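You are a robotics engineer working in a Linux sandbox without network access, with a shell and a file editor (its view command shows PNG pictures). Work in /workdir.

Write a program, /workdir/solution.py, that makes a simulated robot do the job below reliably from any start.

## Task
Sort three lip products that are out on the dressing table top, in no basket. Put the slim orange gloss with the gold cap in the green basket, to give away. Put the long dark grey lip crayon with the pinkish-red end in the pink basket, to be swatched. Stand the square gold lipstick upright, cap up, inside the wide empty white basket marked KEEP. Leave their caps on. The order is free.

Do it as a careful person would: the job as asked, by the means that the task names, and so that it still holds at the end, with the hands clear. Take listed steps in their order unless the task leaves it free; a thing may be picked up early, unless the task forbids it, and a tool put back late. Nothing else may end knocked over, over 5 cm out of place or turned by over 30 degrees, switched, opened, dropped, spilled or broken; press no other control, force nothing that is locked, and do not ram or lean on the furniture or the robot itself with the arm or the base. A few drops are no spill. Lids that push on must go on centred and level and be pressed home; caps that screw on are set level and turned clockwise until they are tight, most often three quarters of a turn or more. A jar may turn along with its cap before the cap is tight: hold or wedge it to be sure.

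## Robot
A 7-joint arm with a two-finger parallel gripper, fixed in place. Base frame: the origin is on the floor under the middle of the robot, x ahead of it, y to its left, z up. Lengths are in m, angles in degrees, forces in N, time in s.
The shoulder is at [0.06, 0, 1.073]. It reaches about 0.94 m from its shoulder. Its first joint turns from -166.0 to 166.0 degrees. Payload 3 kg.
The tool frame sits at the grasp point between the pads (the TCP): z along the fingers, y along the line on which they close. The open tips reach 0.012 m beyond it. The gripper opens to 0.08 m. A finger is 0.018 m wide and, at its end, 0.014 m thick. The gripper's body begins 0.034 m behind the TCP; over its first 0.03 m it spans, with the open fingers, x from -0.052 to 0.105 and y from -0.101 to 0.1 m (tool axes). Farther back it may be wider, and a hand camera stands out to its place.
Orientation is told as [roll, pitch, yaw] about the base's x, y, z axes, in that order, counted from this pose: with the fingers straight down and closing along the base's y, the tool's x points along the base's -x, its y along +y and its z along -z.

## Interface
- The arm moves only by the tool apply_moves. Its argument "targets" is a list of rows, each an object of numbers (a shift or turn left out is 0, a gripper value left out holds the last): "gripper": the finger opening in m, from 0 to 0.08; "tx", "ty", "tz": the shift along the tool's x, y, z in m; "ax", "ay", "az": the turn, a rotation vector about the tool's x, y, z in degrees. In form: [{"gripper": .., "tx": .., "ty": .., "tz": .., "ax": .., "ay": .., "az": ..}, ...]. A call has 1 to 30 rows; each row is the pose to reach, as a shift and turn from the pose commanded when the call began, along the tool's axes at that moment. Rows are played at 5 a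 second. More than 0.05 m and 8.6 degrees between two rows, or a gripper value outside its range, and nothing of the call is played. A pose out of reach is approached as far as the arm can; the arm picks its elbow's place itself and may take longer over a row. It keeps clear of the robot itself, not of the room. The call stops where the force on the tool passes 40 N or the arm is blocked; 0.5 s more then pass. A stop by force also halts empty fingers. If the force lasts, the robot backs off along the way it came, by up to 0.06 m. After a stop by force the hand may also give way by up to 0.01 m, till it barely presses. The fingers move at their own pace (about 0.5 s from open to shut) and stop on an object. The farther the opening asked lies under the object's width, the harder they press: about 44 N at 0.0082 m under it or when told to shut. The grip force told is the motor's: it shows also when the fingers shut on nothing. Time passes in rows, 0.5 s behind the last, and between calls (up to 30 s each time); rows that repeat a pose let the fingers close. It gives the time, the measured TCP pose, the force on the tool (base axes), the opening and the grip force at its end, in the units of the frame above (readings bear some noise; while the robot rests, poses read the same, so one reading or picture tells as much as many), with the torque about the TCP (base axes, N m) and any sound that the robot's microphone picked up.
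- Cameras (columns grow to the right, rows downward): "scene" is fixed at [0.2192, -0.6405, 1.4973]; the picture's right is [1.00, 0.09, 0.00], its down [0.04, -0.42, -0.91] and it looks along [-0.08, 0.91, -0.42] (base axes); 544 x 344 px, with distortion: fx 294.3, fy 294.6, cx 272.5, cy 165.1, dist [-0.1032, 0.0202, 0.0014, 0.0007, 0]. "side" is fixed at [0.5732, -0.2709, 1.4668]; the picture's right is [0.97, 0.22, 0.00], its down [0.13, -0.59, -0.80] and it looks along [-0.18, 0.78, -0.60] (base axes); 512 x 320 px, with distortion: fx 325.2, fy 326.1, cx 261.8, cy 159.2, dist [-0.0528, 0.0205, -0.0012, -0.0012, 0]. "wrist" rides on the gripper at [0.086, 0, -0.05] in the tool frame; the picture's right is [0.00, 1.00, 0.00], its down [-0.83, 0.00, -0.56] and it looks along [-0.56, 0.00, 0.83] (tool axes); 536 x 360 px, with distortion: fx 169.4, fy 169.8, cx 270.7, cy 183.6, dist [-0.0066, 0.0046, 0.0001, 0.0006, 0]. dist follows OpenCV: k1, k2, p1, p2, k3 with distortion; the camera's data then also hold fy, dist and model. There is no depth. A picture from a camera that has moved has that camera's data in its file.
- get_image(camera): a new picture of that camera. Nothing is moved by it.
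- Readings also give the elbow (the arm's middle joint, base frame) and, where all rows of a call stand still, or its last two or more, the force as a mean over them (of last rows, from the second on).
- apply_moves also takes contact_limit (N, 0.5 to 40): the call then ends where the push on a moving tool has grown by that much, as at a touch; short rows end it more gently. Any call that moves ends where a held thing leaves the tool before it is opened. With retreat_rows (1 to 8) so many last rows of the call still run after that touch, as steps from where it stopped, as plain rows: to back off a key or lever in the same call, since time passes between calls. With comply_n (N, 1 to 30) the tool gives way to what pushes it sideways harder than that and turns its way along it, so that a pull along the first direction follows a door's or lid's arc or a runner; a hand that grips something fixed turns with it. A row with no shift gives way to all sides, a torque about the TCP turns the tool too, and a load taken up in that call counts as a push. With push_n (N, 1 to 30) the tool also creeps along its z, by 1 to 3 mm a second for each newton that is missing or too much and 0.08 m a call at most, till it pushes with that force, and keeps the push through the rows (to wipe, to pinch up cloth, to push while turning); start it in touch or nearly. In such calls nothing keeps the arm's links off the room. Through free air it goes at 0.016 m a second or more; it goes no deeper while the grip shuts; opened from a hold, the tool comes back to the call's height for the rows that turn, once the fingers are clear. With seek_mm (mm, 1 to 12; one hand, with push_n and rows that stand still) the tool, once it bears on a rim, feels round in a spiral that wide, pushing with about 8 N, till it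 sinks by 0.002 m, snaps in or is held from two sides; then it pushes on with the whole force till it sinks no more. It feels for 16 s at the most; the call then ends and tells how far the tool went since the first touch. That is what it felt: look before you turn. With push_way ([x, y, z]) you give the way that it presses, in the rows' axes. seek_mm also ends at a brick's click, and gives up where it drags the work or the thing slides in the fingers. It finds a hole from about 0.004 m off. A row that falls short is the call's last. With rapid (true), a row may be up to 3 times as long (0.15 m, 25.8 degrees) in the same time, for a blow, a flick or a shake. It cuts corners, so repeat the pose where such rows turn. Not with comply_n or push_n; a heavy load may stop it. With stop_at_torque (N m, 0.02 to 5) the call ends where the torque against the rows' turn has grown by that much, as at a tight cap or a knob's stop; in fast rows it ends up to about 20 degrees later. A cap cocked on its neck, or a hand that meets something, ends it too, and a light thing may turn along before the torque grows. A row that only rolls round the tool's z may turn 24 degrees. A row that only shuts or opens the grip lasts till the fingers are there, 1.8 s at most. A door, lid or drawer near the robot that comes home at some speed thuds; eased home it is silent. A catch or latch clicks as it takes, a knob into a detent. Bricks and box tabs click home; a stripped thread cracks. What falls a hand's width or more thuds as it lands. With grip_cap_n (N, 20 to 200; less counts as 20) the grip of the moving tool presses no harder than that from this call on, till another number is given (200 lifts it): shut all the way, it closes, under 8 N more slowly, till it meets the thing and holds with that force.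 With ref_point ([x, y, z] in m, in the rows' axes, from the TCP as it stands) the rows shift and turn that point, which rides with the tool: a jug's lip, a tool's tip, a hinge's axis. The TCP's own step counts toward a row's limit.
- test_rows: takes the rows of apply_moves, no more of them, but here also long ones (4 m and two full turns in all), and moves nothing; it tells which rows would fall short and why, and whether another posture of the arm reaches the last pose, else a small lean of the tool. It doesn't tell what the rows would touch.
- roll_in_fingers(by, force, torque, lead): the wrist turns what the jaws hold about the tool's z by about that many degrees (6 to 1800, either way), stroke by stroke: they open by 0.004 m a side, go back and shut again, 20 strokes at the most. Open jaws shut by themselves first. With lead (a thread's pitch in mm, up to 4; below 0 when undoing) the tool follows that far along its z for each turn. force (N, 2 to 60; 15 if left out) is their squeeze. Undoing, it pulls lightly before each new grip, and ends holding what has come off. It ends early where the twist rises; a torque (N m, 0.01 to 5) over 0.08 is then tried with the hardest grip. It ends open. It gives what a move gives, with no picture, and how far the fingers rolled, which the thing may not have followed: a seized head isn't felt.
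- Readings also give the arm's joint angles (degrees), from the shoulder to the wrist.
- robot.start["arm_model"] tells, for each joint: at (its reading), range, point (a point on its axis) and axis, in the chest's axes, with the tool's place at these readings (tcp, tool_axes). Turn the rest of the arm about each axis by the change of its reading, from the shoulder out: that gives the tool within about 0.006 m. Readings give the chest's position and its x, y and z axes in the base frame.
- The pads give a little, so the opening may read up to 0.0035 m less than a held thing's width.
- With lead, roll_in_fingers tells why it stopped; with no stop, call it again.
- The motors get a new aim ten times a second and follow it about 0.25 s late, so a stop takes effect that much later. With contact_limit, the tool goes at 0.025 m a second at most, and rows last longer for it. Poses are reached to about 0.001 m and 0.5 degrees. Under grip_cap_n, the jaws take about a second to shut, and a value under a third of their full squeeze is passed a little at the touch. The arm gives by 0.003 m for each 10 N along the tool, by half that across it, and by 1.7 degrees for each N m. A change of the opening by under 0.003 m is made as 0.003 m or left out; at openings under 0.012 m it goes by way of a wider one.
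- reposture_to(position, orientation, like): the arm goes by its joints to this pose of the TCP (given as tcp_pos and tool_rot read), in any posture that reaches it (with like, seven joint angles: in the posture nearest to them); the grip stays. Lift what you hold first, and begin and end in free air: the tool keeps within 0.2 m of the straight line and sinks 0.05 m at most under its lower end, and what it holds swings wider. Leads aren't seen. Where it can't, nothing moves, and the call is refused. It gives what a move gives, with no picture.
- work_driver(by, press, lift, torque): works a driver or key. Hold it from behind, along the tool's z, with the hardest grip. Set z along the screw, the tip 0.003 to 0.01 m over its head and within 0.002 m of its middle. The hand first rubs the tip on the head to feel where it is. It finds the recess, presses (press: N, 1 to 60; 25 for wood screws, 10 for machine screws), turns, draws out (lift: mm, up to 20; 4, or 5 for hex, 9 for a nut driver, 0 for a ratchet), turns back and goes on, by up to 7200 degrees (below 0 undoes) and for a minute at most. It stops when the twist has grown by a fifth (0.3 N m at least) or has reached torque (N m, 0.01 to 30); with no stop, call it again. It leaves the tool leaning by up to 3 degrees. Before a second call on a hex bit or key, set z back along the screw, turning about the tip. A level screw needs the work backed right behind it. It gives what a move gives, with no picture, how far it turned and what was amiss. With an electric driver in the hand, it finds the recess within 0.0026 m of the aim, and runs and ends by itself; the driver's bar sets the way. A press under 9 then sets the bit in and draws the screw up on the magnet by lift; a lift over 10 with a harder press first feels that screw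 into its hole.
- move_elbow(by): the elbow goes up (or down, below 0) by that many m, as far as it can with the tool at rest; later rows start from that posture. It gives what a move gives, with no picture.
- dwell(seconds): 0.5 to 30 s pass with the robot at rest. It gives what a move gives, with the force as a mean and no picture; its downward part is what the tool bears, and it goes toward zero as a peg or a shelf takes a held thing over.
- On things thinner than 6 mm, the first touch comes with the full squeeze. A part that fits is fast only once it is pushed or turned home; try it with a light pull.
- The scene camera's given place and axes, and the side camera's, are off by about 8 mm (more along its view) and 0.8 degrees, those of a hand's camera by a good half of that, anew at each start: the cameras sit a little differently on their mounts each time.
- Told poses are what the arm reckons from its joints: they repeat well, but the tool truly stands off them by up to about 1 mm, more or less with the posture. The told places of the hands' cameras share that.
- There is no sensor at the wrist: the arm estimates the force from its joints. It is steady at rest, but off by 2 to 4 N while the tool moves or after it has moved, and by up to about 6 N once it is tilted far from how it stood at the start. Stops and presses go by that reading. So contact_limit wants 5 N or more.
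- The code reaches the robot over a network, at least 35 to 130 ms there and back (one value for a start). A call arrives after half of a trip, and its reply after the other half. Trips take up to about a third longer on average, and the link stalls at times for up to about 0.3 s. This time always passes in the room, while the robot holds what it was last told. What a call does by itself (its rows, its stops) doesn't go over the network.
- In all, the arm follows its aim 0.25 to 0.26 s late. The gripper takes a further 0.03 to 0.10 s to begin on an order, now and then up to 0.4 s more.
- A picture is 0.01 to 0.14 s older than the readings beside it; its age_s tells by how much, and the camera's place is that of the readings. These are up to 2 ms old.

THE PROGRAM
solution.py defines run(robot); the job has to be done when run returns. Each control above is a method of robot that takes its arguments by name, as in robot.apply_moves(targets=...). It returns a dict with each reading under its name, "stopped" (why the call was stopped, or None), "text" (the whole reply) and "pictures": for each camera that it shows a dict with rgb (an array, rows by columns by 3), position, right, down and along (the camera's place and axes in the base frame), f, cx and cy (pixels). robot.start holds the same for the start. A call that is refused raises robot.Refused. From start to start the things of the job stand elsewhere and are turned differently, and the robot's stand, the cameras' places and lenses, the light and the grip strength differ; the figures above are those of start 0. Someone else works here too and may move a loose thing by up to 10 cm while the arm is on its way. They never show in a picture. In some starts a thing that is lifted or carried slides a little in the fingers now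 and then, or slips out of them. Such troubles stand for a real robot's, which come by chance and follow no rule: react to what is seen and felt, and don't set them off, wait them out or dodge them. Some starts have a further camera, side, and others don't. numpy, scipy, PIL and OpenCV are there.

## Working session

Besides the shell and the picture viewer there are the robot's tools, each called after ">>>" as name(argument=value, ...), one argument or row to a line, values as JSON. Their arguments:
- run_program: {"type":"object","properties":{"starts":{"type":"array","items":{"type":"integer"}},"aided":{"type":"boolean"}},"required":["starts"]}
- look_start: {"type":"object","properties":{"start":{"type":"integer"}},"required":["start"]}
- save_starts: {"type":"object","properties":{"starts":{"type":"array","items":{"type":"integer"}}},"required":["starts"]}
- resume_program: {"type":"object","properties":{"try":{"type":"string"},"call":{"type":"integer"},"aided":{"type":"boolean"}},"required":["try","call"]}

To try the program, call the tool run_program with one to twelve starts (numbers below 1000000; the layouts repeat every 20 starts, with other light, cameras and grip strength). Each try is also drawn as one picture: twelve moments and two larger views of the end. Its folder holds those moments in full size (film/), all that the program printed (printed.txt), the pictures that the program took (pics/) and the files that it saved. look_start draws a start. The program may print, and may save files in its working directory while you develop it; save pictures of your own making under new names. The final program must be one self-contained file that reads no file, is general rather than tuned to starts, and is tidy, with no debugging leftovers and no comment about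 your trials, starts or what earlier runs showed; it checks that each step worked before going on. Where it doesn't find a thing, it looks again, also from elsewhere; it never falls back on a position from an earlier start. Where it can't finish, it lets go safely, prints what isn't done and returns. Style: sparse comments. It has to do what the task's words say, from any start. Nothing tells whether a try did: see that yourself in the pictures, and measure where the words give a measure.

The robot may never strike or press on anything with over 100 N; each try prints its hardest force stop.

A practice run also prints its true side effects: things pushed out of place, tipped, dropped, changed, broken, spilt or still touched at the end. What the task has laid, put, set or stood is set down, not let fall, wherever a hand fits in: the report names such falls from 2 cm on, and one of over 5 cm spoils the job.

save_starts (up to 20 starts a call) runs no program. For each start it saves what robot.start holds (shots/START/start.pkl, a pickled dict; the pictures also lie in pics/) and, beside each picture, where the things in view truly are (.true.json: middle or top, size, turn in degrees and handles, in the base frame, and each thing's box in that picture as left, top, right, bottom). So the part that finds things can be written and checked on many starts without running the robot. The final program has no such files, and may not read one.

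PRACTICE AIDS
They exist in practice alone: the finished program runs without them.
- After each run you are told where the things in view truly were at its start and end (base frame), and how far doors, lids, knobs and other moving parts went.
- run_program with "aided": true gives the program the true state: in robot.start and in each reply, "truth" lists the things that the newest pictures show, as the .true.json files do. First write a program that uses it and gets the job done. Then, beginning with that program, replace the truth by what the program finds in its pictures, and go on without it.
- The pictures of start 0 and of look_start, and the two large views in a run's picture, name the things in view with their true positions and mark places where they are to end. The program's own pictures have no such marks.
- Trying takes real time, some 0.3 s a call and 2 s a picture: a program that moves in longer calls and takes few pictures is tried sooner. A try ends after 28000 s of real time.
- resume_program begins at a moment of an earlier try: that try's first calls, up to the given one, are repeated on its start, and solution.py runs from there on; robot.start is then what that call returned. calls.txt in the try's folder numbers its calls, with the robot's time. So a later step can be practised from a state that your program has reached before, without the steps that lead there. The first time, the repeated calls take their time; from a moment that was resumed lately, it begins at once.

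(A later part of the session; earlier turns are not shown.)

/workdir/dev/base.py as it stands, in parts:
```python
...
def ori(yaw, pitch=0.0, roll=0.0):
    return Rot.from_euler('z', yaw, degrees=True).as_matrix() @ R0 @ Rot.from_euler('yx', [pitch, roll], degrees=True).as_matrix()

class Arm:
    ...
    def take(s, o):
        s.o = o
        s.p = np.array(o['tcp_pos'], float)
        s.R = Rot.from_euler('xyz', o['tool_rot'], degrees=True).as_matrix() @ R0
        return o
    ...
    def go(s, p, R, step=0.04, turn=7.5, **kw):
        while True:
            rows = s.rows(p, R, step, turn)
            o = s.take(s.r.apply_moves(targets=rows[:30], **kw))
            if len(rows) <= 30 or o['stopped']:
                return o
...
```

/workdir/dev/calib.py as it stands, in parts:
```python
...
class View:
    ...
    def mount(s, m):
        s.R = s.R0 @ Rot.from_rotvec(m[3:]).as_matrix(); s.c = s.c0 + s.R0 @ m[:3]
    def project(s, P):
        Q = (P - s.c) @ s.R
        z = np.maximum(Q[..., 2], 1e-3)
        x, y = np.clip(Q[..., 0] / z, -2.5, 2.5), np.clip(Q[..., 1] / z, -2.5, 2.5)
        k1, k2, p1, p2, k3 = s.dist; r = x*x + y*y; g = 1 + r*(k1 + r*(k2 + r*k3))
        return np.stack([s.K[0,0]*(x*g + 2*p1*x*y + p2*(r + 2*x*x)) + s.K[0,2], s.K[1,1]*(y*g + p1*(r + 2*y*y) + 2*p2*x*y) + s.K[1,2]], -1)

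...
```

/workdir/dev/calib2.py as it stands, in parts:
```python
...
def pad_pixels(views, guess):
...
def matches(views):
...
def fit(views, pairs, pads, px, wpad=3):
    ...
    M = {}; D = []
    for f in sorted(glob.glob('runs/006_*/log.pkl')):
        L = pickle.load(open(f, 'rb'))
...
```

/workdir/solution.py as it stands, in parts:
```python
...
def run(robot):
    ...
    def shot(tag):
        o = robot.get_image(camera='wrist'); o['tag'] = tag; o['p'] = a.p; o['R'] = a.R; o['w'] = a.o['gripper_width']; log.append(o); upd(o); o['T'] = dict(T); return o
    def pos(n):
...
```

```bash
cd /workdir && python3 -c "
import pickle,numpy as np
from scipy.spatial.transform import Rotation as Rot
np.set_printoptions(precision=2,suppress=True,linewidth=200)
for s in (21,29,26):
  L=pickle.load(open(f'runs/006_start{s}/log.pkl','rb'))
  print([k for k in L[0]])
  for o in L[:9]:
    w=o['pictures']['wrist'];R=o['R']
    print(R.T@(w['position']-o['p'])*1e3,Rot.from_matrix(R.T@np.c_[w['right'],w['down'],w['along']]).as_euler('ZXY',degrees=True),w['age_s'],o['w'])
"
```

```text
['stopped', 'text', 'taken', 'truth', 'pictures', 'tag', 'p', 'R', 'w', 'T']
[ 85.86   0.31 -50.4 ] [ 90.08 -34.23   0.02] 0.053 0.0799
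[ 85.68  -0.27 -50.46] [ 89.97 -34.34  -0.06] 0.039 0.0799
[ 85.28   0.67 -50.58] [ 90.03 -34.35   0.2 ] 0.055 0.0799
[ 85.9   -0.3  -50.65] [ 90.12 -34.32  -0.06] 0.028 0.0799
[ 85.65   0.41 -50.59] [ 90.09 -34.27   0.05] 0.024 0.0799
[ 85.86   0.22 -50.35] [ 90.09 -34.25   0.  ] 0.054 0.0799
[ 86.04  -0.22 -50.45] [ 90.01 -34.35  -0.09] 0.04 0.0799
[ 85.72   0.37 -50.55] [ 90.03 -34.36  -0.05] 0.053 0.0799
[ 85.91   0.14 -50.5 ] [ 90.07 -34.27   0.05] 0.032 0.0799
['stopped', 'text', 'taken', 'truth', 'pictures', 'tag', 'p', 'R', 'w', 'T']
[ 86.08  -0.36 -50.06] [ 90.04 -34.25   0.  ] 0.04 0.08
[ 86.32   0.74 -50.62] [ 89.99 -34.31   0.03] 0.043 0.08
[ 86.49   0.98 -50.42] [ 89.98 -34.25   0.12] 0.039 0.08
[ 85.88   0.64 -50.55] [ 89.98 -34.28   0.01] 0.032 0.08
[ 86.24  -0.14 -50.56] [ 90.07 -34.19   0.21] 0.039 0.08
[ 85.91   1.07 -50.55] [ 90.   -34.29   0.08] 0.045 0.08
[ 86.8    0.39 -50.15] [ 90.04 -34.27  -0.01] 0.025 0.08
[ 86.2    0.25 -50.6 ] [ 90.01 -34.16   0.06] 0.025 0.08
[ 86.39   0.19 -50.55] [ 90.04 -34.24   0.08] 0.024 0.08
['stopped', 'text', 'taken', 'truth', 'pictures', 'tag', 'p', 'R', 'w', 'T']
[ 85.37   0.56 -50.03] [ 89.93 -34.24  -0.02] 0.04 0.0799
[ 85.51  -0.01 -49.61] [ 89.92 -34.26  -0.01] 0.047 0.0799
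[ 85.54   0.79 -49.62] [ 89.94 -34.3    0.12] 0.026 0.0799
[ 85.46  -0.08 -49.86] [ 89.92 -34.29  -0.06] 0.026 0.0799
[ 86.05   0.15 -50.19] [ 89.87 -34.21   0.04] 0.036 0.0799
[ 84.94   0.61 -49.95] [ 89.96 -34.22   0.01] 0.037 0.0799
[ 85.36   0.28 -49.65] [ 89.96 -34.22   0.09] 0.023 0.0799
[ 85.59   0.28 -49.8 ] [ 89.78 -34.26   0.  ] 0.021 0.0799
[ 85.53   0.15 -49.9 ] [ 89.94 -34.27  -0.01] 0.025 0.0799
```

```bash
cd /workdir && cp solution.py dev/collect.py && cat dev/base.py > solution.py; cat >> solution.py <<'EOF'

SURVEY = [(88, 0.66, 1.02, 0, 10, 0), (72, 0.64, 0.99, -45, 5, 0), (60, 0.62, 1.04, 45, 25, 0)]
def run(robot):
    a = Arm(robot); log = []
    for az, r, z, y, p, q in SURVEY:
        a.go([0.06 + r*np.cos(np.radians(az)), r*np.sin(np.radians(az)), z], ori(az + y, p, q))
        for k in range(4):
            o = robot.get_image(camera='wrist'); o['p'] = a.p; o['R'] = a.R; log.append(o)
            a.take(robot.dwell(seconds=0.5))
    pickle.dump(log, open('log.pkl', 'wb'))
EOF
```

```text
(no output)
```

>>> run_program(
  starts=[29],
)

```text
start 29: the program ran to its end; ended at 22 s after 27 calls; force stops 0; side effects: none; picture: runs/007_start29/film.png
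truly, at the start (base frame, m): lip gloss middle [0.365, 0.618, 0.757], turned -47.0 degrees; give away basket top [0.747, 0.22, 0.752], turned 65.0 degrees; lip crayon middle [0.451, 0.565, 0.757], turned -45.0 degrees; to swatch basket top [0.149, 0.767, 0.752], turned -1.0 degrees; square lipstick middle [0.495, 0.467, 0.765], turned -45.0 degrees; keep basket top [0.674, 0.523, 0.752], turned 113.0 degrees; square lipstick cap middle [0.495, 0.467, 0.809], turned -45.0 degrees; lip crayon cap middle [0.479, 0.593, 0.757], turned -45.0 degrees; lip gloss wand cap middle [0.38, 0.632, 0.757], turned -47.0 degrees
truly, at the end (base frame, m): lip gloss middle [0.365, 0.618, 0.757], turned -47.0 degrees; give away basket top [0.747, 0.22, 0.752], turned 65.0 degrees; lip crayon middle [0.451, 0.565, 0.757], turned -45.0 degrees; to swatch basket top [0.149, 0.767, 0.752], turned -1.0 degrees; square lipstick middle [0.495, 0.467, 0.765], turned -45.0 degrees; keep basket top [0.674, 0.523, 0.752], turned 113.0 degrees; square lipstick cap middle [0.495, 0.467, 0.809], turned -45.0 degrees; lip gloss wand cap middle [0.38, 0.632, 0.757], turned -47.0 degrees; lip crayon cap middle [0.479, 0.593, 0.757], turned -45.0 degrees; round liquid lipstick middle [0.386, 0.809, 0.758], turned -94.0 degrees; round liquid lipstick wand cap middle [0.409, 0.808, 0.758], turned -94.0 degrees; keep basket middle [0.674, 0.523, 0.778], turned 113.0 degrees; lipstick carton flap middle [0.326, 0.889, 0.832], turned to -0.0 degrees (shut 0.0, open 170.0); to swatch basket middle [0.149, 0.767, 0.778], turned -1.0 degrees; lipstick carton flap middle [0.343, 0.909, 0.832], turned to -0.0 degrees (shut 0.0, open 170.0); lipstick carton middle [0.326, 0.889, 0.792], turned -41.0 degrees
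truly, parts that move: lipstick carton flap turns from 0 (shut) to 170 (open) degrees: -0 at the start, -0 to -0 on the way, -0 at the end; lipstick carton flap turns from 0 (shut) to 170 (open) degrees: -0 at the start, -0 to -0 on the way, -0 at the end
```

```bash
cd /workdir && python3 -c "
import pickle,numpy as np,glob,cv2
from scipy.spatial.transform import Rotation as Rot
np.set_printoptions(precision=2,suppress=True,linewidth=200)
L=pickle.load(open(sorted(glob.glob('runs/*_start29/log.pkl'))[-1],'rb'))
for i,o in enumerate(L):
    w=o['pictures']['wrist'];R=o['R'];e=L[i//4*4+3]['pictures']['wrist']
    g=lambda w:cv2.cvtColor(w['rgb'],cv2.COLOR_RGB2GRAY)
    p=cv2.goodFeaturesToTrack(g(e)[:240],100,0.05,5);q=cv2.calcOpticalFlowPyrLK(g(e),g(w),p,None)[0]
    M=lambda w:np.c_[w['right'],w['down'],w['along']]
    print(R.T@(w['position']-o['p'])*1e3,(w['position']-e['position'])*1e3,Rot.from_matrix(M(e).T@M(w)).as_rotvec(degrees=True),np.median((q-p)[:,0],0),w['age_s'])
"
```

```text
[ 85.88   0.67 -50.28] [0.  0.3 0.4] [ 0.09  0.04 -0.19] [-0.26  0.7 ] 0.04
[ 86.26   0.48 -50.76] [0. 0. 0.] [-0.  0. -0.] [-0. -0.] 0.02
[ 86.24   0.48 -50.66] [0. 0. 0.] [-0. -0.  0.] [ 0.03 -0.01] 0.046
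[ 86.24   0.48 -50.66] [0. 0. 0.] [-0. -0.  0.] [0. 0.] 0.039
[ 86.4    0.07 -50.56] [0.  0.4 0.1] [ 0.05 -0.05  0.17] [-0.03 -0.43] 0.026
[ 86.34   0.08 -50.47] [0.1 0.  0. ] [-0.  0.  0.] [-0.02 -0.03] 0.039
[ 86.43   0.12 -50.46] [0. 0. 0.] [-0.  0.  0.] [-0.04  0.  ] 0.046
[ 86.44   0.12 -50.56] [0. 0. 0.] [-0. -0.  0.] [0. 0.] 0.039
[ 86.06   0.3  -50.35] [ 0.5 -0.1 -0.1] [-0.04  0.11 -0.15] [-0.27 -0.58] 0.025
[ 86.11   0.4  -50.76] [0. 0. 0.] [0. 0. 0.] [-0.07 -0.01] 0.018
[ 86.07   0.4  -50.67] [0. 0. 0.] [ 0. -0.  0.] [0.06 0.  ] 0.035
[ 86.07   0.4  -50.67] [0. 0. 0.] [-0. -0. -0.] [0. 0.] 0.018
```

```bash
cd /workdir && sed -i "s/        o = robot.get_image(camera='wrist'); o\['tag'\]/        a.take(robot.dwell(seconds=0.5)); o = robot.get_image(camera='wrist'); o['tag']/" dev/collect.py && sed -i "s/    pickle.dump(log, open/    a.go([0.3, 0.3, 1.1], ori(45, 30))\n    pickle.dump(log, open/" dev/collect.py && cp dev/collect.py solution.py && grep -n dwell solution.py
```

```text
44:        a.take(robot.dwell(seconds=0.5)); o = robot.get_image(camera='wrist'); o['tag'] = tag; o['p'] = a.p; o['R'] = a.R; o['w'] = a.o['gripper_width']; log.append(o); upd(o); o['T'] = dict(T); return o
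```

>>> run_program(
  starts=[30,31,33,34,35,36,38],
  aided=true,
)

```text
start 30: the program ran to its end; ended at 48 s after 40 calls; force stops 0; side effects: none; picture: runs/008_start30/film.png
truly, at the start (base frame, m): lip gloss middle [0.294, 0.689, 0.757], turned -47.0 degrees; give away basket top [0.721, 0.403, 0.752], turned -113.0 degrees; lip crayon middle [0.381, 0.636, 0.757], turned -45.0 degrees; to swatch basket top [0.071, 0.841, 0.752], turned 10.0 degrees; square lipstick middle [0.424, 0.538, 0.765], turned -45.0 degrees; keep basket top [0.564, 0.706, 0.752], turned -45.0 degrees; square lipstick cap middle [0.424, 0.538, 0.809], turned -45.0 degrees; give away basket middle [0.721, 0.403, 0.778], turned -113.0 degrees
truly, at the end (base frame, m): lip gloss middle [0.294, 0.689, 0.757], turned -47.0 degrees; give away basket top [0.721, 0.403, 0.752], turned -113.0 degrees; lip crayon middle [0.381, 0.636, 0.757], turned -45.0 degrees; to swatch basket top [0.071, 0.841, 0.752], turned 10.0 degrees; square lipstick middle [0.424, 0.538, 0.765], turned -45.0 degrees; keep basket top [0.564, 0.706, 0.752], turned -45.0 degrees; square lipstick cap middle [0.424, 0.538, 0.809], turned -45.0 degrees
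truly, parts that move: cooler door turns from 0 (shut) to 115 (open) degrees: 0 at the start, 0 to 0 on the way, 0 at the end; right unit top drawer slides from 0 (shut) to 400 (open) mm: 0 at the start, 0 to 0 on the way, 0 at the end; parcel scale tare button slides from 0 (shut) to 2 (open) mm: -0 at the start, -0 to -0 on the way, -0 at the end; lipstick carton flap turns from 0 (shut) to 170 (open) degrees: -0 at the start, -0 to -0 on the way, -0 at the end; lipstick carton flap turns from 0 (shut) to 170 (open) degrees: -0 at the start, -0 to -0 on the way, -0 at the end; right unit second drawer slides from 0 (shut) to 400 (open) mm: 0 at the start, 0 to 0 on the way, 0 at the end; lipstick carton flap turns from 0 (shut) to 170 (open) degrees: -0 at the start, -0 to -0 on the way, -0 at the end

start 31: the program ran to its end; ended at 46 s after 40 calls; force stops 0; side effects: none; picture: runs/008_start31/film.png
truly, at the start (base frame, m): lip gloss middle [0.365, 0.618, 0.757], turned -47.0 degrees; give away basket top [0.685, 0.374, 0.752], turned -133.0 degrees; lip crayon middle [0.452, 0.565, 0.757], turned -45.0 degrees; to swatch basket top [0.175, 0.782, 0.752], turned -66.0 degrees; square lipstick middle [0.495, 0.467, 0.765], turned -45.0 degrees; keep basket top [0.635, 0.635, 0.752], turned -45.0 degrees; square lipstick cap middle [0.495, 0.467, 0.809], turned -45.0 degrees; give away basket middle [0.685, 0.374, 0.778], turned -133.0 degrees
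truly, at the end (base frame, m): lip gloss middle [0.365, 0.618, 0.757], turned -47.0 degrees; give away basket top [0.685, 0.374, 0.752], turned -133.0 degrees; lip crayon middle [0.452, 0.565, 0.757], turned -45.0 degrees; to swatch basket top [0.175, 0.782, 0.752], turned -66.0 degrees; square lipstick middle [0.495, 0.467, 0.765], turned -45.0 degrees; keep basket top [0.635, 0.635, 0.752], turned -45.0 degrees; square lipstick cap middle [0.495, 0.467, 0.809], turned -45.0 degrees
truly, parts that move: cooler door turns from 0 (shut) to 115 (open) degrees: 0 at the start, 0 to 0 on the way, 0 at the end; right unit top drawer slides from 0 (shut) to 400 (open) mm: 0 at the start, 0 to 0 on the way, 0 at the end; parcel scale tare button slides from 0 (shut) to 2 (open) mm: -0 at the start, -0 to -0 on the way, -0 at the end; lipstick carton flap turns from 0 (shut) to 170 (open) degrees: -0 at the start, -0 to -0 on the way, -0 at the end; lipstick carton flap turns from 0 (shut) to 170 (open) degrees: -0 at the start, -0 to -0 on the way, -0 at the end; lipstick carton flap turns from 0 (shut) to 170 (open) degrees: -0 at the start, -0 to -0 on the way, -0 at the end; lipstick twist barrel turns from 0 (shut) to 360 (open) degrees: -0 at the start, -0 to -0 on the way, -0 at the end; lipstick twist barrel turns from 0 (shut) to 360 (open) degrees: -0 at the start, -0 to -0 on the way, -0 at the end

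start 33: the program ran to its end; ended at 47 s after 40 calls; force stops 0; side effects: none; picture: runs/008_start33/film.png
truly, at the start (base frame, m): lip gloss middle [0.259, 0.653, 0.757], turned -47.0 degrees; give away basket top [0.52, 0.411, 0.752], turned -68.0 degrees; lip crayon middle [0.345, 0.6, 0.757], turned -45.0 degrees; to swatch basket top [-0.005, 0.871, 0.752], turned 130.0 degrees; square lipstick middle [0.389, 0.502, 0.765], turned -45.0 degrees; keep basket top [0.529, 0.671, 0.752], turned -45.0 degrees; square lipstick cap middle [0.389, 0.502, 0.809], turned -45.0 degrees; give away basket middle [0.52, 0.411, 0.778], turned -68.0 degrees; lip crayon cap middle [0.373, 0.628, 0.757], turned -45.0 degrees
truly, at the end (base frame, m): lip gloss middle [0.259, 0.653, 0.757], turned -47.0 degrees; give away basket top [0.52, 0.411, 0.752], turned -68.0 degrees; lip crayon middle [0.345, 0.6, 0.757], turned -45.0 degrees; to swatch basket top [-0.005, 0.871, 0.752], turned 130.0 degrees; square lipstick middle [0.389, 0.502, 0.765], turned -45.0 degrees; keep basket top [0.529, 0.671, 0.752], turned -45.0 degrees; square lipstick cap middle [0.389, 0.502, 0.809], turned -45.0 degrees; give away basket middle [0.52, 0.411, 0.778], turned -68.0 degrees
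truly, parts that move: cooler door turns from 0 (shut) to 115 (open) degrees: 0 at the start, 0 to 0 on the way, 0 at the end; right unit top drawer slides from 0 (shut) to 400 (open) mm: 0 at the start, 0 to 0 on the way, 0 at the end; parcel scale tare button slides from 0 (shut) to 2 (open) mm: -0 at the start, -0 to -0 on the way, -0 at the end; lipstick carton flap turns from 0 (shut) to 170 (open) degrees: -0 at the start, -0 to -0 on the way, -0 at the end; lipstick carton flap turns from 0 (shut) to 170 (open) degrees: -0 at the start, -0 to -0 on the way, -0 at the end; lipstick twist barrel turns from 0 (shut) to 360 (open) degrees: -0 at the start, -0 to -0 on the way, -0 at the end; lipstick twist barrel turns from 0 (shut) to 360 (open) degrees: -0 at the start, -0 to -0 on the way, -0 at the end; lipstick carton flap turns from 0 (shut) to 170 (open) degrees: -0 at the start, -0 to -0 on the way, -0 at the end

start 34: the program ran to its end; ended at 46 s after 40 calls; force stops 0; side effects: none; picture: runs/008_start34/film.png
truly, at the start (base frame, m): lip gloss middle [0.224, 0.618, 0.757], turned -47.0 degrees; give away basket top [0.713, 0.344, 0.752], turned 58.0 degrees; lip crayon middle [0.31, 0.565, 0.757], turned -45.0 degrees; to swatch basket top [-0.021, 0.823, 0.752], turned -171.0 degrees; square lipstick middle [0.354, 0.467, 0.765], turned -45.0 degrees; keep basket top [0.494, 0.635, 0.752], turned -45.0 degrees; square lipstick cap middle [0.354, 0.467, 0.809], turned -45.0 degrees; lip crayon cap middle [0.338, 0.592, 0.757], turned -45.0 degrees; lip gloss wand cap middle [0.239, 0.632, 0.757], turned -47.0 degrees
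truly, at the end (base frame, m): lip gloss middle [0.224, 0.618, 0.757], turned -47.0 degrees; give away basket top [0.713, 0.344, 0.752], turned 58.0 degrees; lip crayon middle [0.31, 0.565, 0.757], turned -45.0 degrees; to swatch basket top [-0.021, 0.823, 0.752], turned -171.0 degrees; square lipstick middle [0.354, 0.467, 0.765], turned -45.0 degrees; keep basket top [0.494, 0.635, 0.752], turned -45.0 degrees; square lipstick cap middle [0.354, 0.467, 0.809], turned -45.0 degrees
truly, parts that move: lipstick carton flap turns from 0 (shut) to 170 (open) degrees: -0 at the start, -0 to -0 on the way, -0 at the end; lipstick carton flap turns from 0 (shut) to 170 (open) degrees: -0 at the start, -0 to -0 on the way, -0 at the end; parcel scale tare button slides from 0 (shut) to 2 (open) mm: -0 at the start, -0 to -0 on the way, -0 at the end; lipstick carton flap turns from 0 (shut) to 170 (open) degrees: -0 at the start, -0 to -0 on the way, -0 at the end; cooler door turns from 0 (shut) to 115 (open) degrees: 0 at the start, 0 to 0 on the way, 0 at the end; right unit top drawer slides from 0 (shut) to 400 (open) mm: 0 at the start, 0 to 0 on the way, 0 at the end; make-up remover spray trigger turns from 0 (shut) to 20 (open) degrees: -0 at the start, -0 to -0 on the way, -0 at the end

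start 35: the program ran to its end; ended at 50 s after 40 calls; force stops 0; side effects: none; picture: runs/008_start35/film.png
truly, at the start (base frame, m): lip gloss middle [0.259, 0.583, 0.757], turned -47.0 degrees; give away basket top [0.503, 0.279, 0.752], turned -97.0 degrees; lip crayon middle [0.346, 0.529, 0.757], turned -45.0 degrees; to swatch basket top [0.095, 0.682, 0.752], turned -23.0 degrees; square lipstick middle [0.389, 0.431, 0.765], turned -45.0 degrees; keep basket top [0.529, 0.6, 0.752], turned -45.0 degrees; to swatch basket middle [0.095, 0.682, 0.778], turned -23.0 degrees; lip gloss wand cap middle [0.274, 0.596, 0.757], turned -47.0 degrees; square lipstick cap middle [0.389, 0.431, 0.809], turned -45.0 degrees; lip crayon cap middle [0.373, 0.557, 0.757], turned -45.0 degrees; round liquid lipstick middle [0.281, 0.774, 0.758], turned -94.0 degrees; lipstick carton flap middle [0.22, 0.853, 0.832], turned to -0.0 degrees (shut 0.0, open 170.0); round liquid lipstick wand cap middle [0.303, 0.772, 0.758], turned -94.0 degrees
truly, at the end (base frame, m): lip gloss middle [0.259, 0.583, 0.757], turned -47.0 degrees; give away basket top [0.503, 0.279, 0.752], turned -97.0 degrees; lip crayon middle [0.346, 0.529, 0.757], turned -45.0 degrees; to swatch basket top [0.095, 0.682, 0.752], turned -23.0 degrees; square lipstick middle [0.389, 0.431, 0.765], turned -45.0 degrees; keep basket top [0.529, 0.6, 0.752], turned -45.0 degrees; square lipstick cap middle [0.389, 0.431, 0.809], turned -45.0 degrees; give away basket middle [0.503, 0.279, 0.778], turned -97.0 degrees; lip crayon cap middle [0.373, 0.557, 0.757], turned -45.0 degrees
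truly, parts that move: lipstick carton flap turns from 0 (shut) to 170 (open) degrees: -0 at the start, -0 to -0 on the way, -0 at the end; lipstick carton flap turns from 0 (shut) to 170 (open) degrees: -0 at the start, -0 to -0 on the way, -0 at the end; lipstick twist barrel turns from 0 (shut) to 360 (open) degrees: -0 at the start, -0 to -0 on the way, -0 at the end; lipstick carton flap turns from 0 (shut) to 170 (open) degrees: -0 at the start, -0 to -0 on the way, -0 at the end; parcel scale tare button slides from 0 (shut) to 2 (open) mm: -0 at the start, -0 to -0 on the way, -0 at the end; cooler door turns from 0 (shut) to 115 (open) degrees: 0 at the start, 0 to 0 on the way, 0 at the end; make-up remover spray trigger turns from 0 (shut) to 20 (open) degrees: -0 at the start, -0 to -0 on the way, -0 at the end; lipstick twist barrel turns from 0 (shut) to 360 (open) degrees: -0 at the start, -0 to -0 on the way, -0 at the end

start 36: the program ran to its end; ended at 49 s after 40 calls; force stops 0; side effects: none; picture: runs/008_start36/film.png
truly, at the start (base frame, m): lip gloss middle [0.259, 0.583, 0.757], turned -47.0 degrees; give away basket top [0.484, 0.287, 0.752], turned -53.0 degrees; lip crayon middle [0.345, 0.53, 0.757], turned -45.0 degrees; to swatch basket top [-0.006, 0.799, 0.752], turned 99.0 degrees; square lipstick middle [0.389, 0.431, 0.765], turned -45.0 degrees; keep basket top [0.529, 0.6, 0.752], turned -45.0 degrees; lip gloss wand cap middle [0.274, 0.596, 0.757], turned -47.0 degrees; square lipstick cap middle [0.389, 0.431, 0.809], turned -45.0 degrees; lip crayon cap middle [0.373, 0.557, 0.757], turned -45.0 degrees; round liquid lipstick middle [0.28, 0.774, 0.758], turned -94.0 degrees; lipstick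 carton flap middle [0.219, 0.853, 0.832], turned to -0.0 degrees (shut 0.0, open 170.0); round liquid lipstick wand cap middle [0.302, 0.772, 0.758], turned -94.0 degrees; to swatch basket middle [-0.006, 0.799, 0.778], turned 99.0 degrees; clear-topped lipstick cap middle [0.197, 0.863, 0.803], turned -41.0 degrees; lipstick twist barrel middle [0.197, 0.863, 0.8], turned to -0.0 degrees (shut 0.0, open 360.0); lipstick carton middle [0.219, 0.853, 0.792], turned -41.0 degrees
truly, at the end (base frame, m): lip gloss middle [0.259, 0.583, 0.757], turned -47.0 degrees; give away basket top [0.484, 0.287, 0.752], turned -53.0 degrees; lip crayon middle [0.345, 0.53, 0.757], turned -45.0 degrees; to swatch basket top [-0.006, 0.799, 0.752], turned 99.0 degrees; square lipstick middle [0.389, 0.431, 0.765], turned -45.0 degrees; keep basket top [0.529, 0.6, 0.752], turned -45.0 degrees; square lipstick cap middle [0.389, 0.431, 0.809], turned -45.0 degrees; give away basket middle [0.484, 0.287, 0.778], turned -53.0 degrees; lip crayon cap middle [0.373, 0.557, 0.757], turned -45.0 degrees
truly, parts that move: lipstick carton flap turns from 0 (shut) to 170 (open) degrees: -0 at the start, -0 to -0 on the way, -0 at the end; lipstick twist barrel turns from 0 (shut) to 360 (open) degrees: -0 at the start, -0 to -0 on the way, -0 at the end; lipstick carton flap turns from 0 (shut) to 170 (open) degrees: -0 at the start, -0 to -0 on the way, -0 at the end; lipstick twist barrel turns from 0 (shut) to 360 (open) degrees: -0 at the start, -0 to -0 on the way, -0 at the end; lipstick carton flap turns from 0 (shut) to 170 (open) degrees: -0 at the start, -0 to -0 on the way, -0 at the end; lipstick twist barrel turns from 0 (shut) to 360 (open) degrees: -0 at the start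, -0 to -0 on the way, -0 at the end; lipstick twist barrel turns from 0 (shut) to 360 (open) degrees: -0 at the start, -0 to -0 on the way, -0 at the end; parcel scale tare button slides from 0 (shut) to 2 (open) mm: -0 at the start, -0 to -0 on the way, -0 at the end

start 38: the program ran to its end; ended at 45 s after 40 calls; force stops 0; side effects: none; picture: runs/008_start38/film.png
truly, at the start (base frame, m): lip gloss middle [0.33, 0.583, 0.757], turned -47.0 degrees; give away basket top [0.802, 0.333, 0.752], turned -103.0 degrees; lip crayon middle [0.416, 0.53, 0.757], turned -45.0 degrees; to swatch basket top [0.237, 0.607, 0.752], turned -136.0 degrees; square lipstick middle [0.459, 0.432, 0.765], turned -45.0 degrees; keep basket top [0.599, 0.6, 0.752], turned -45.0 degrees; to swatch basket middle [0.237, 0.607, 0.778], turned -136.0 degrees; square lipstick cap middle [0.459, 0.432, 0.809], turned -45.0 degrees; lip gloss wand cap middle [0.345, 0.596, 0.757], turned -47.0 degrees
truly, at the end (base frame, m): lip gloss middle [0.33, 0.583, 0.757], turned -47.0 degrees; give away basket top [0.802, 0.333, 0.752], turned -103.0 degrees; lip crayon middle [0.416, 0.53, 0.757], turned -45.0 degrees; to swatch basket top [0.237, 0.607, 0.752], turned -136.0 degrees; square lipstick middle [0.459, 0.432, 0.765], turned -45.0 degrees; keep basket top [0.599, 0.6, 0.752], turned -45.0 degrees; square lipstick cap middle [0.459, 0.432, 0.809], turned -45.0 degrees
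truly, parts that move: lipstick carton flap turns from 0 (shut) to 170 (open) degrees: -0 at the start, -0 to -0 on the way, -0 at the end; lipstick carton flap turns from 0 (shut) to 170 (open) degrees: -0 at the start, -0 to -0 on the way, -0 at the end; parcel scale tare button slides from 0 (shut) to 2 (open) mm: -0 at the start, -0 to -0 on the way, -0 at the end; cooler door turns from 0 (shut) to 115 (open) degrees: 0 at the start, 0 to 0 on the way, 0 at the end; right unit top drawer slides from 0 (shut) to 400 (open) mm: 0 at the start, 0 to 0 on the way, 0 at the end; right unit second drawer slides from 0 (shut) to 400 (open) mm: 0 at the start, 0 to 0 on the way, 0 at the end; lipstick carton flap turns from 0 (shut) to 170 (open) degrees: -0 at the start, -0 to -0 on the way, -0 at the end
```

```bash
cd /workdir && sed -i "s#runs/006_\*/log.pkl#runs/008_*/log.pkl#" dev/calib2.py && python3 dev/calib2.py
```

```text
start30 [1260. 1217.] [ 4.4   0.18 -1.21] [ 0.22 -0.13  0.26] 1170 [-0.02 -5.57 -6.95 -5.68] | [ 2.3  -1.    2.61] [ 0.3  -0.05  0.24] 413 [-0.    0.1  -0.01 -0.1 ]
start31 [890. 915.] [  1.94   2.78 -15.82] [ 0.05 -0.01 -0.21] 1355 [ 1.24 -2.44 -3.13 -3.17] | [  1.23   2.31 -12.84] [ 0.07 -0.   -0.3 ] 726 [-0.01  0.24 -0.01 -0.24]
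start33 [1507. 1638.] [ 0.9  -2.    8.88] [-0.01 -0.05 -0.16] 1038 [-0.09 -2.57 -4.16 -3.83] | [-0.55 -2.18 10.45] [ 0.3   0.01 -0.5 ] 276 [-0.01  0.09 -0.   -0.09]
start34 [ 910. 1746.] [-1.13  2.9  -4.81] [ 0.31 -1.11 -0.97] 235 [ -2.2   -6.2  -10.51 -18.39] | [-4.01 -1.01 -0.12] [ 0.53 -2.63 -4.35] 18 [ 0.    0.01  0.   -0.01]
start35 [1228. 1207.] [ 4.31 -3.24  2.33] [ 0.08 -0.49 -0.13] 1446 [-0.66 -0.21 -0.32 -0.56] | [ 4.07 -3.68  2.28] [-0.04 -0.52 -0.17] 403 [-0.01  0.08 -0.   -0.08]
start36 [1105. 1169.] [-1.29  4.36 -1.93] [-0.13  0.23  0.04] 580 [ 1.1  -2.48 -3.2  -2.98] | [-1.75  4.18  0.43] [ 0.13  0.15 -0.09] 173 [-0.    0.04 -0.   -0.04]
start38 [1128. 1220.] [ 1.28 -4.46 -3.62] [ 0.32 -0.53 -0.47] 1363 [ 1.74 -4.79 -5.85 -4.82] | [ 0.02 -4.62  0.6 ] [ 0.45 -0.5  -0.44] 513 [ 0.    0.04 -0.   -0.04]
```

```bash
cd /workdir && cat > dev/calib3.py <<'EOF'
import sys; sys.path.insert(0, 'dev')
from calib2 import *
for f in ['runs/008_start30/log.pkl','runs/008_start35/log.pkl','runs/008_start38/log.pkl','runs/008_start31/log.pkl','runs/006_start29/log.pkl']:
    L = pickle.load(open(f, 'rb'))
    V = [View(o['pictures']['wrist']) for o in L]
    pad = lambda o: o['p'] + np.array([[0, -o['w']/2 - .0045, .003], [0, o['w']/2 + .0045, .003]]) @ o['R'].T
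    P = [pad(o) for o in L]
    px = pad_pixels(V[:6], V[0].project(P[0]))
    pairs = matches(V)
    m0, n0, r0 = fit(V, pairs, P, px[:, :2], 0.01)
    def res(x):
        out = []
        for v in V: v.mount(x[:6])
        def fix(a):
            a = a.copy(); r = (a[:, :2]**2).sum(1, keepdims=True); a[:, :2] = (a[:, :2] - x[7:9]) * (1 + x[6] + x[9]*r); return a
        for i, j, a, b in pairs:
            A, B = V[i], V[j]; a, b = fix(a), fix(b)
            E = A.R.T @ np.cross(np.eye(3), B.c - A.c) @ B.R
            la, lb = b @ E.T, a @ E
            out.append((a*la).sum(1) / np.sqrt((la[:, :2]**2).sum(1) + (lb[:, :2]**2).sum(1)) * 169 / (1+x[6]))
        return np.concatenate(out)
    x = np.r_[m0, 0, 0, 0, 0]; e0 = res(x)
    for sc in (1, .5, .5, .5, .5):
        w = 1 / (1 + (res(x)/sc)**2)
        x = least_squares(lambda x: w*res(x), x, x_scale=.005).x
    e = res(x)
    print(f[9:16], m0[:3]*1e3, np.degrees(m0[3:]), '->', x[:3]*1e3, np.degrees(x[3:6]), 'f%,cx,cy,k1', x[6:]*[100,169,169,100], (abs(e0)<.3).sum(), (abs(e)<.3).sum(), px[:,:2].ravel())
EOF
python3 dev/calib3.py
```

```text
start30 [ 4.4   0.18 -1.21] [ 0.22 -0.13  0.26] -> [ 4.01 -0.08 -0.77] [ 0.33 -0.17  0.23] f%,cx,cy,k1 [ 0.1  -0.3  -0.44 -0.04] 807 826 [182.18 263.75 349.53 263.61]
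start35 [ 4.31 -3.24  2.33] [ 0.08 -0.49 -0.13] -> [ 3.94 -2.94  0.19] [ 0.13 -0.49 -0.17] f%,cx,cy,k1 [-0.44 -0.29 -0.16 -0.07] 963 1022 [181.52 266.43 348.26 267.99]
start38 [ 1.28 -4.46 -3.62] [ 0.32 -0.53 -0.47] -> [ 0.75 -5.01 -2.83] [ 0.39 -0.54 -0.48] f%,cx,cy,k1 [ 0.12 -0.15 -0.35  0.  ] 1023 1045 [190.69 269.05 354.69 271.01]
start31 [  1.94   2.78 -15.82] [ 0.05 -0.01 -0.21] -> [  1.39   2.51 -15.76] [ 0.13 -0.12 -0.27] f%,cx,cy,k1 [-0.06 -0.63 -0.25 -0.02] 960 976 [194.71 248.59 342.53 249.72]
start29 [ 3.97 -1.28  0.06] [-0.26  0.51  0.26] -> [ 3.03 -2.06  0.97] [-0.22  0.46  0.24] f%,cx,cy,k1 [ 0.02 -0.45 -0.29  0.05] 1099 1109 [181.25 269.01 351.7  267.64]
```

```bash
cd /workdir && cat > dev/ortho.py <<'EOF'
import sys; sys.path.insert(0, 'dev')
from calib2 import *
M = pickle.load(open('dev/mounts.pkl', 'rb'))
rows = []
for f in ['runs/008_start30/log.pkl','runs/008_start34/log.pkl','runs/008_start38/log.pkl']:
    L = pickle.load(open(f, 'rb'))
    V = [View(o['pictures']['wrist']) for o in L]
    for v in V: v.mount(M[f] if '34' not in f else np.array([-1.13,2.9,-4.8,0,0,0])*1e-3)
    u, w = np.meshgrid(np.arange(-0.75, 0.55, 0.0016), np.arange(1.1, 0.5, -0.0016))
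    row = []
    for z in (0.757, 0.804):
        P = np.stack([(u + w)/2**.5, (w - u)/2**.5, 0*u + z], -1)
        S = []
        for v in V[:6]:
            q = v.project(P).astype('f4')
            im = cv2.remap(v.rgb.astype('f4'), q[..., 0], q[..., 1], cv2.INTER_LINEAR, borderValue=(np.nan,)*3)
            im[(q[..., 1] > 240) & (abs(q[..., 0] - 270) > 55)] = np.nan
            im[q[..., 1] > 310] = np.nan
            S.append(im / np.nanmedian(im[(w > .62) & (w < .9)], 0) * 170)
        row.append(np.nan_to_num(np.nanmedian(S, 0)).clip(0, 255).astype('u1')[..., ::-1])
    rows.append(np.hstack(row))
cv2.imwrite('/tmp/a.png', np.vstack(rows))
EOF
python3 dev/ortho.py 2>/dev/null
```

```text
(no output)
```

View /tmp/a.png

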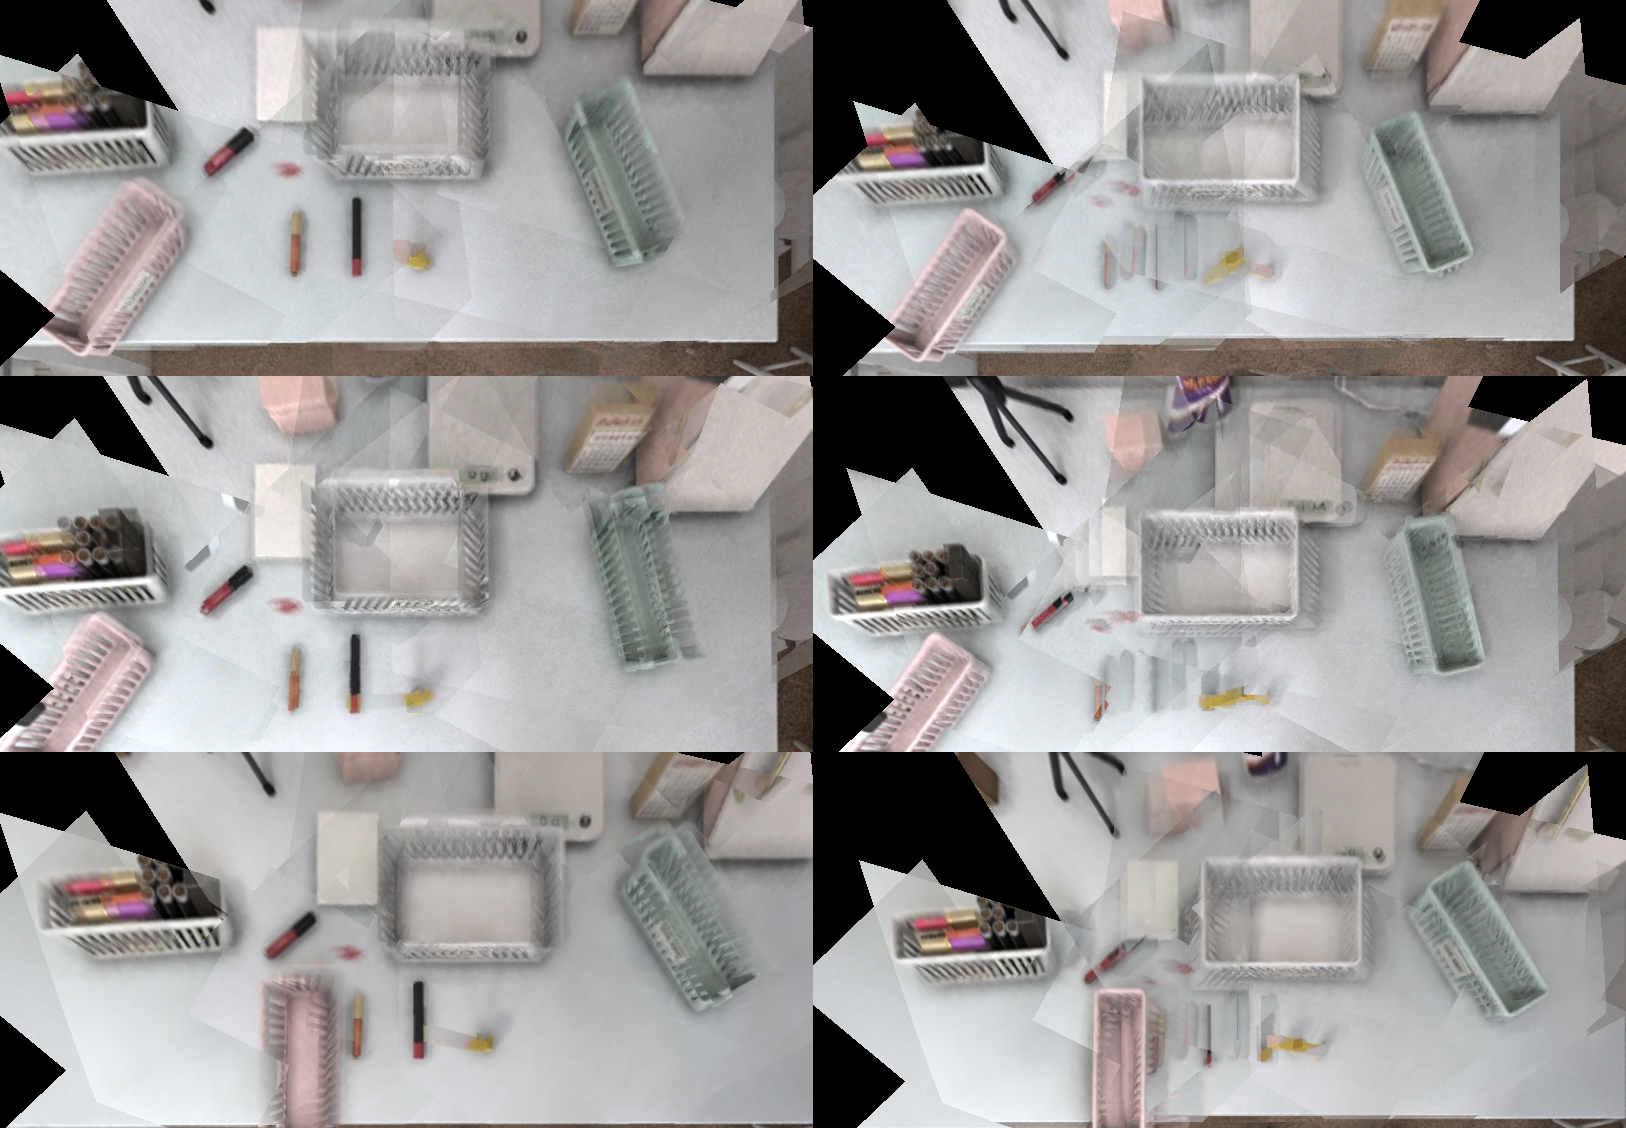

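```bash
cd /workdir && cat > dev/ortho2.py <<'EOF'
import sys; sys.path.insert(0, 'dev')
from calib2 import *
M = pickle.load(open('dev/mounts.pkl', 'rb'))
rows = []
for f in ['runs/008_start35/log.pkl','runs/008_start38/log.pkl','runs/008_start33/log.pkl']:
    L = pickle.load(open(f, 'rb')); row = []
    for o in L:
        if 'basket' not in o['tag']: continue
        v = View(o['pictures']['wrist']); v.mount(M[f]); v.K[:2, 2] -= 0.5
        t = o['T'][o['tag']]; c = t.get('centre', t.get('top')); a = np.radians(t['yaw'])
        S = 1800
        u, w = np.meshgrid(np.arange(-0.15, 0.15, 1/S), np.arange(0.1, -0.1, -1/S))
        P = np.stack([c[0] + u*np.cos(a) - w*np.sin(a), c[1] + u*np.sin(a) + w*np.cos(a), 0*u + 0.804], -1)
        q = v.project(P).astype('f4')
        im = cv2.remap(v.rgb, q[..., 0], q[..., 1], cv2.INTER_CUBIC)[..., ::-1]
        im = (im * (200 / np.percentile(im, 90))).clip(0, 255).astype('u1')
        W = .088 if 'keep' in o['tag'] else .0415
        for sx in (-1, 1):
            for sy in (-1, 1):
                for p in ((sx*.1275, sy*W*.5), (sx*.06, sy*W), (sx*.1275, sy*W)):
                    cv2.circle(im, (int((p[0] + .15)*S), int((.1 - p[1])*S)), 1, (0, 0, 255), -1)
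        row.append(im)
    rows.append(np.hstack(row))
cv2.imwrite('/tmp/a.png', np.vstack(rows))
EOF
python3 dev/ortho2.py
```

```text
(no output)
```

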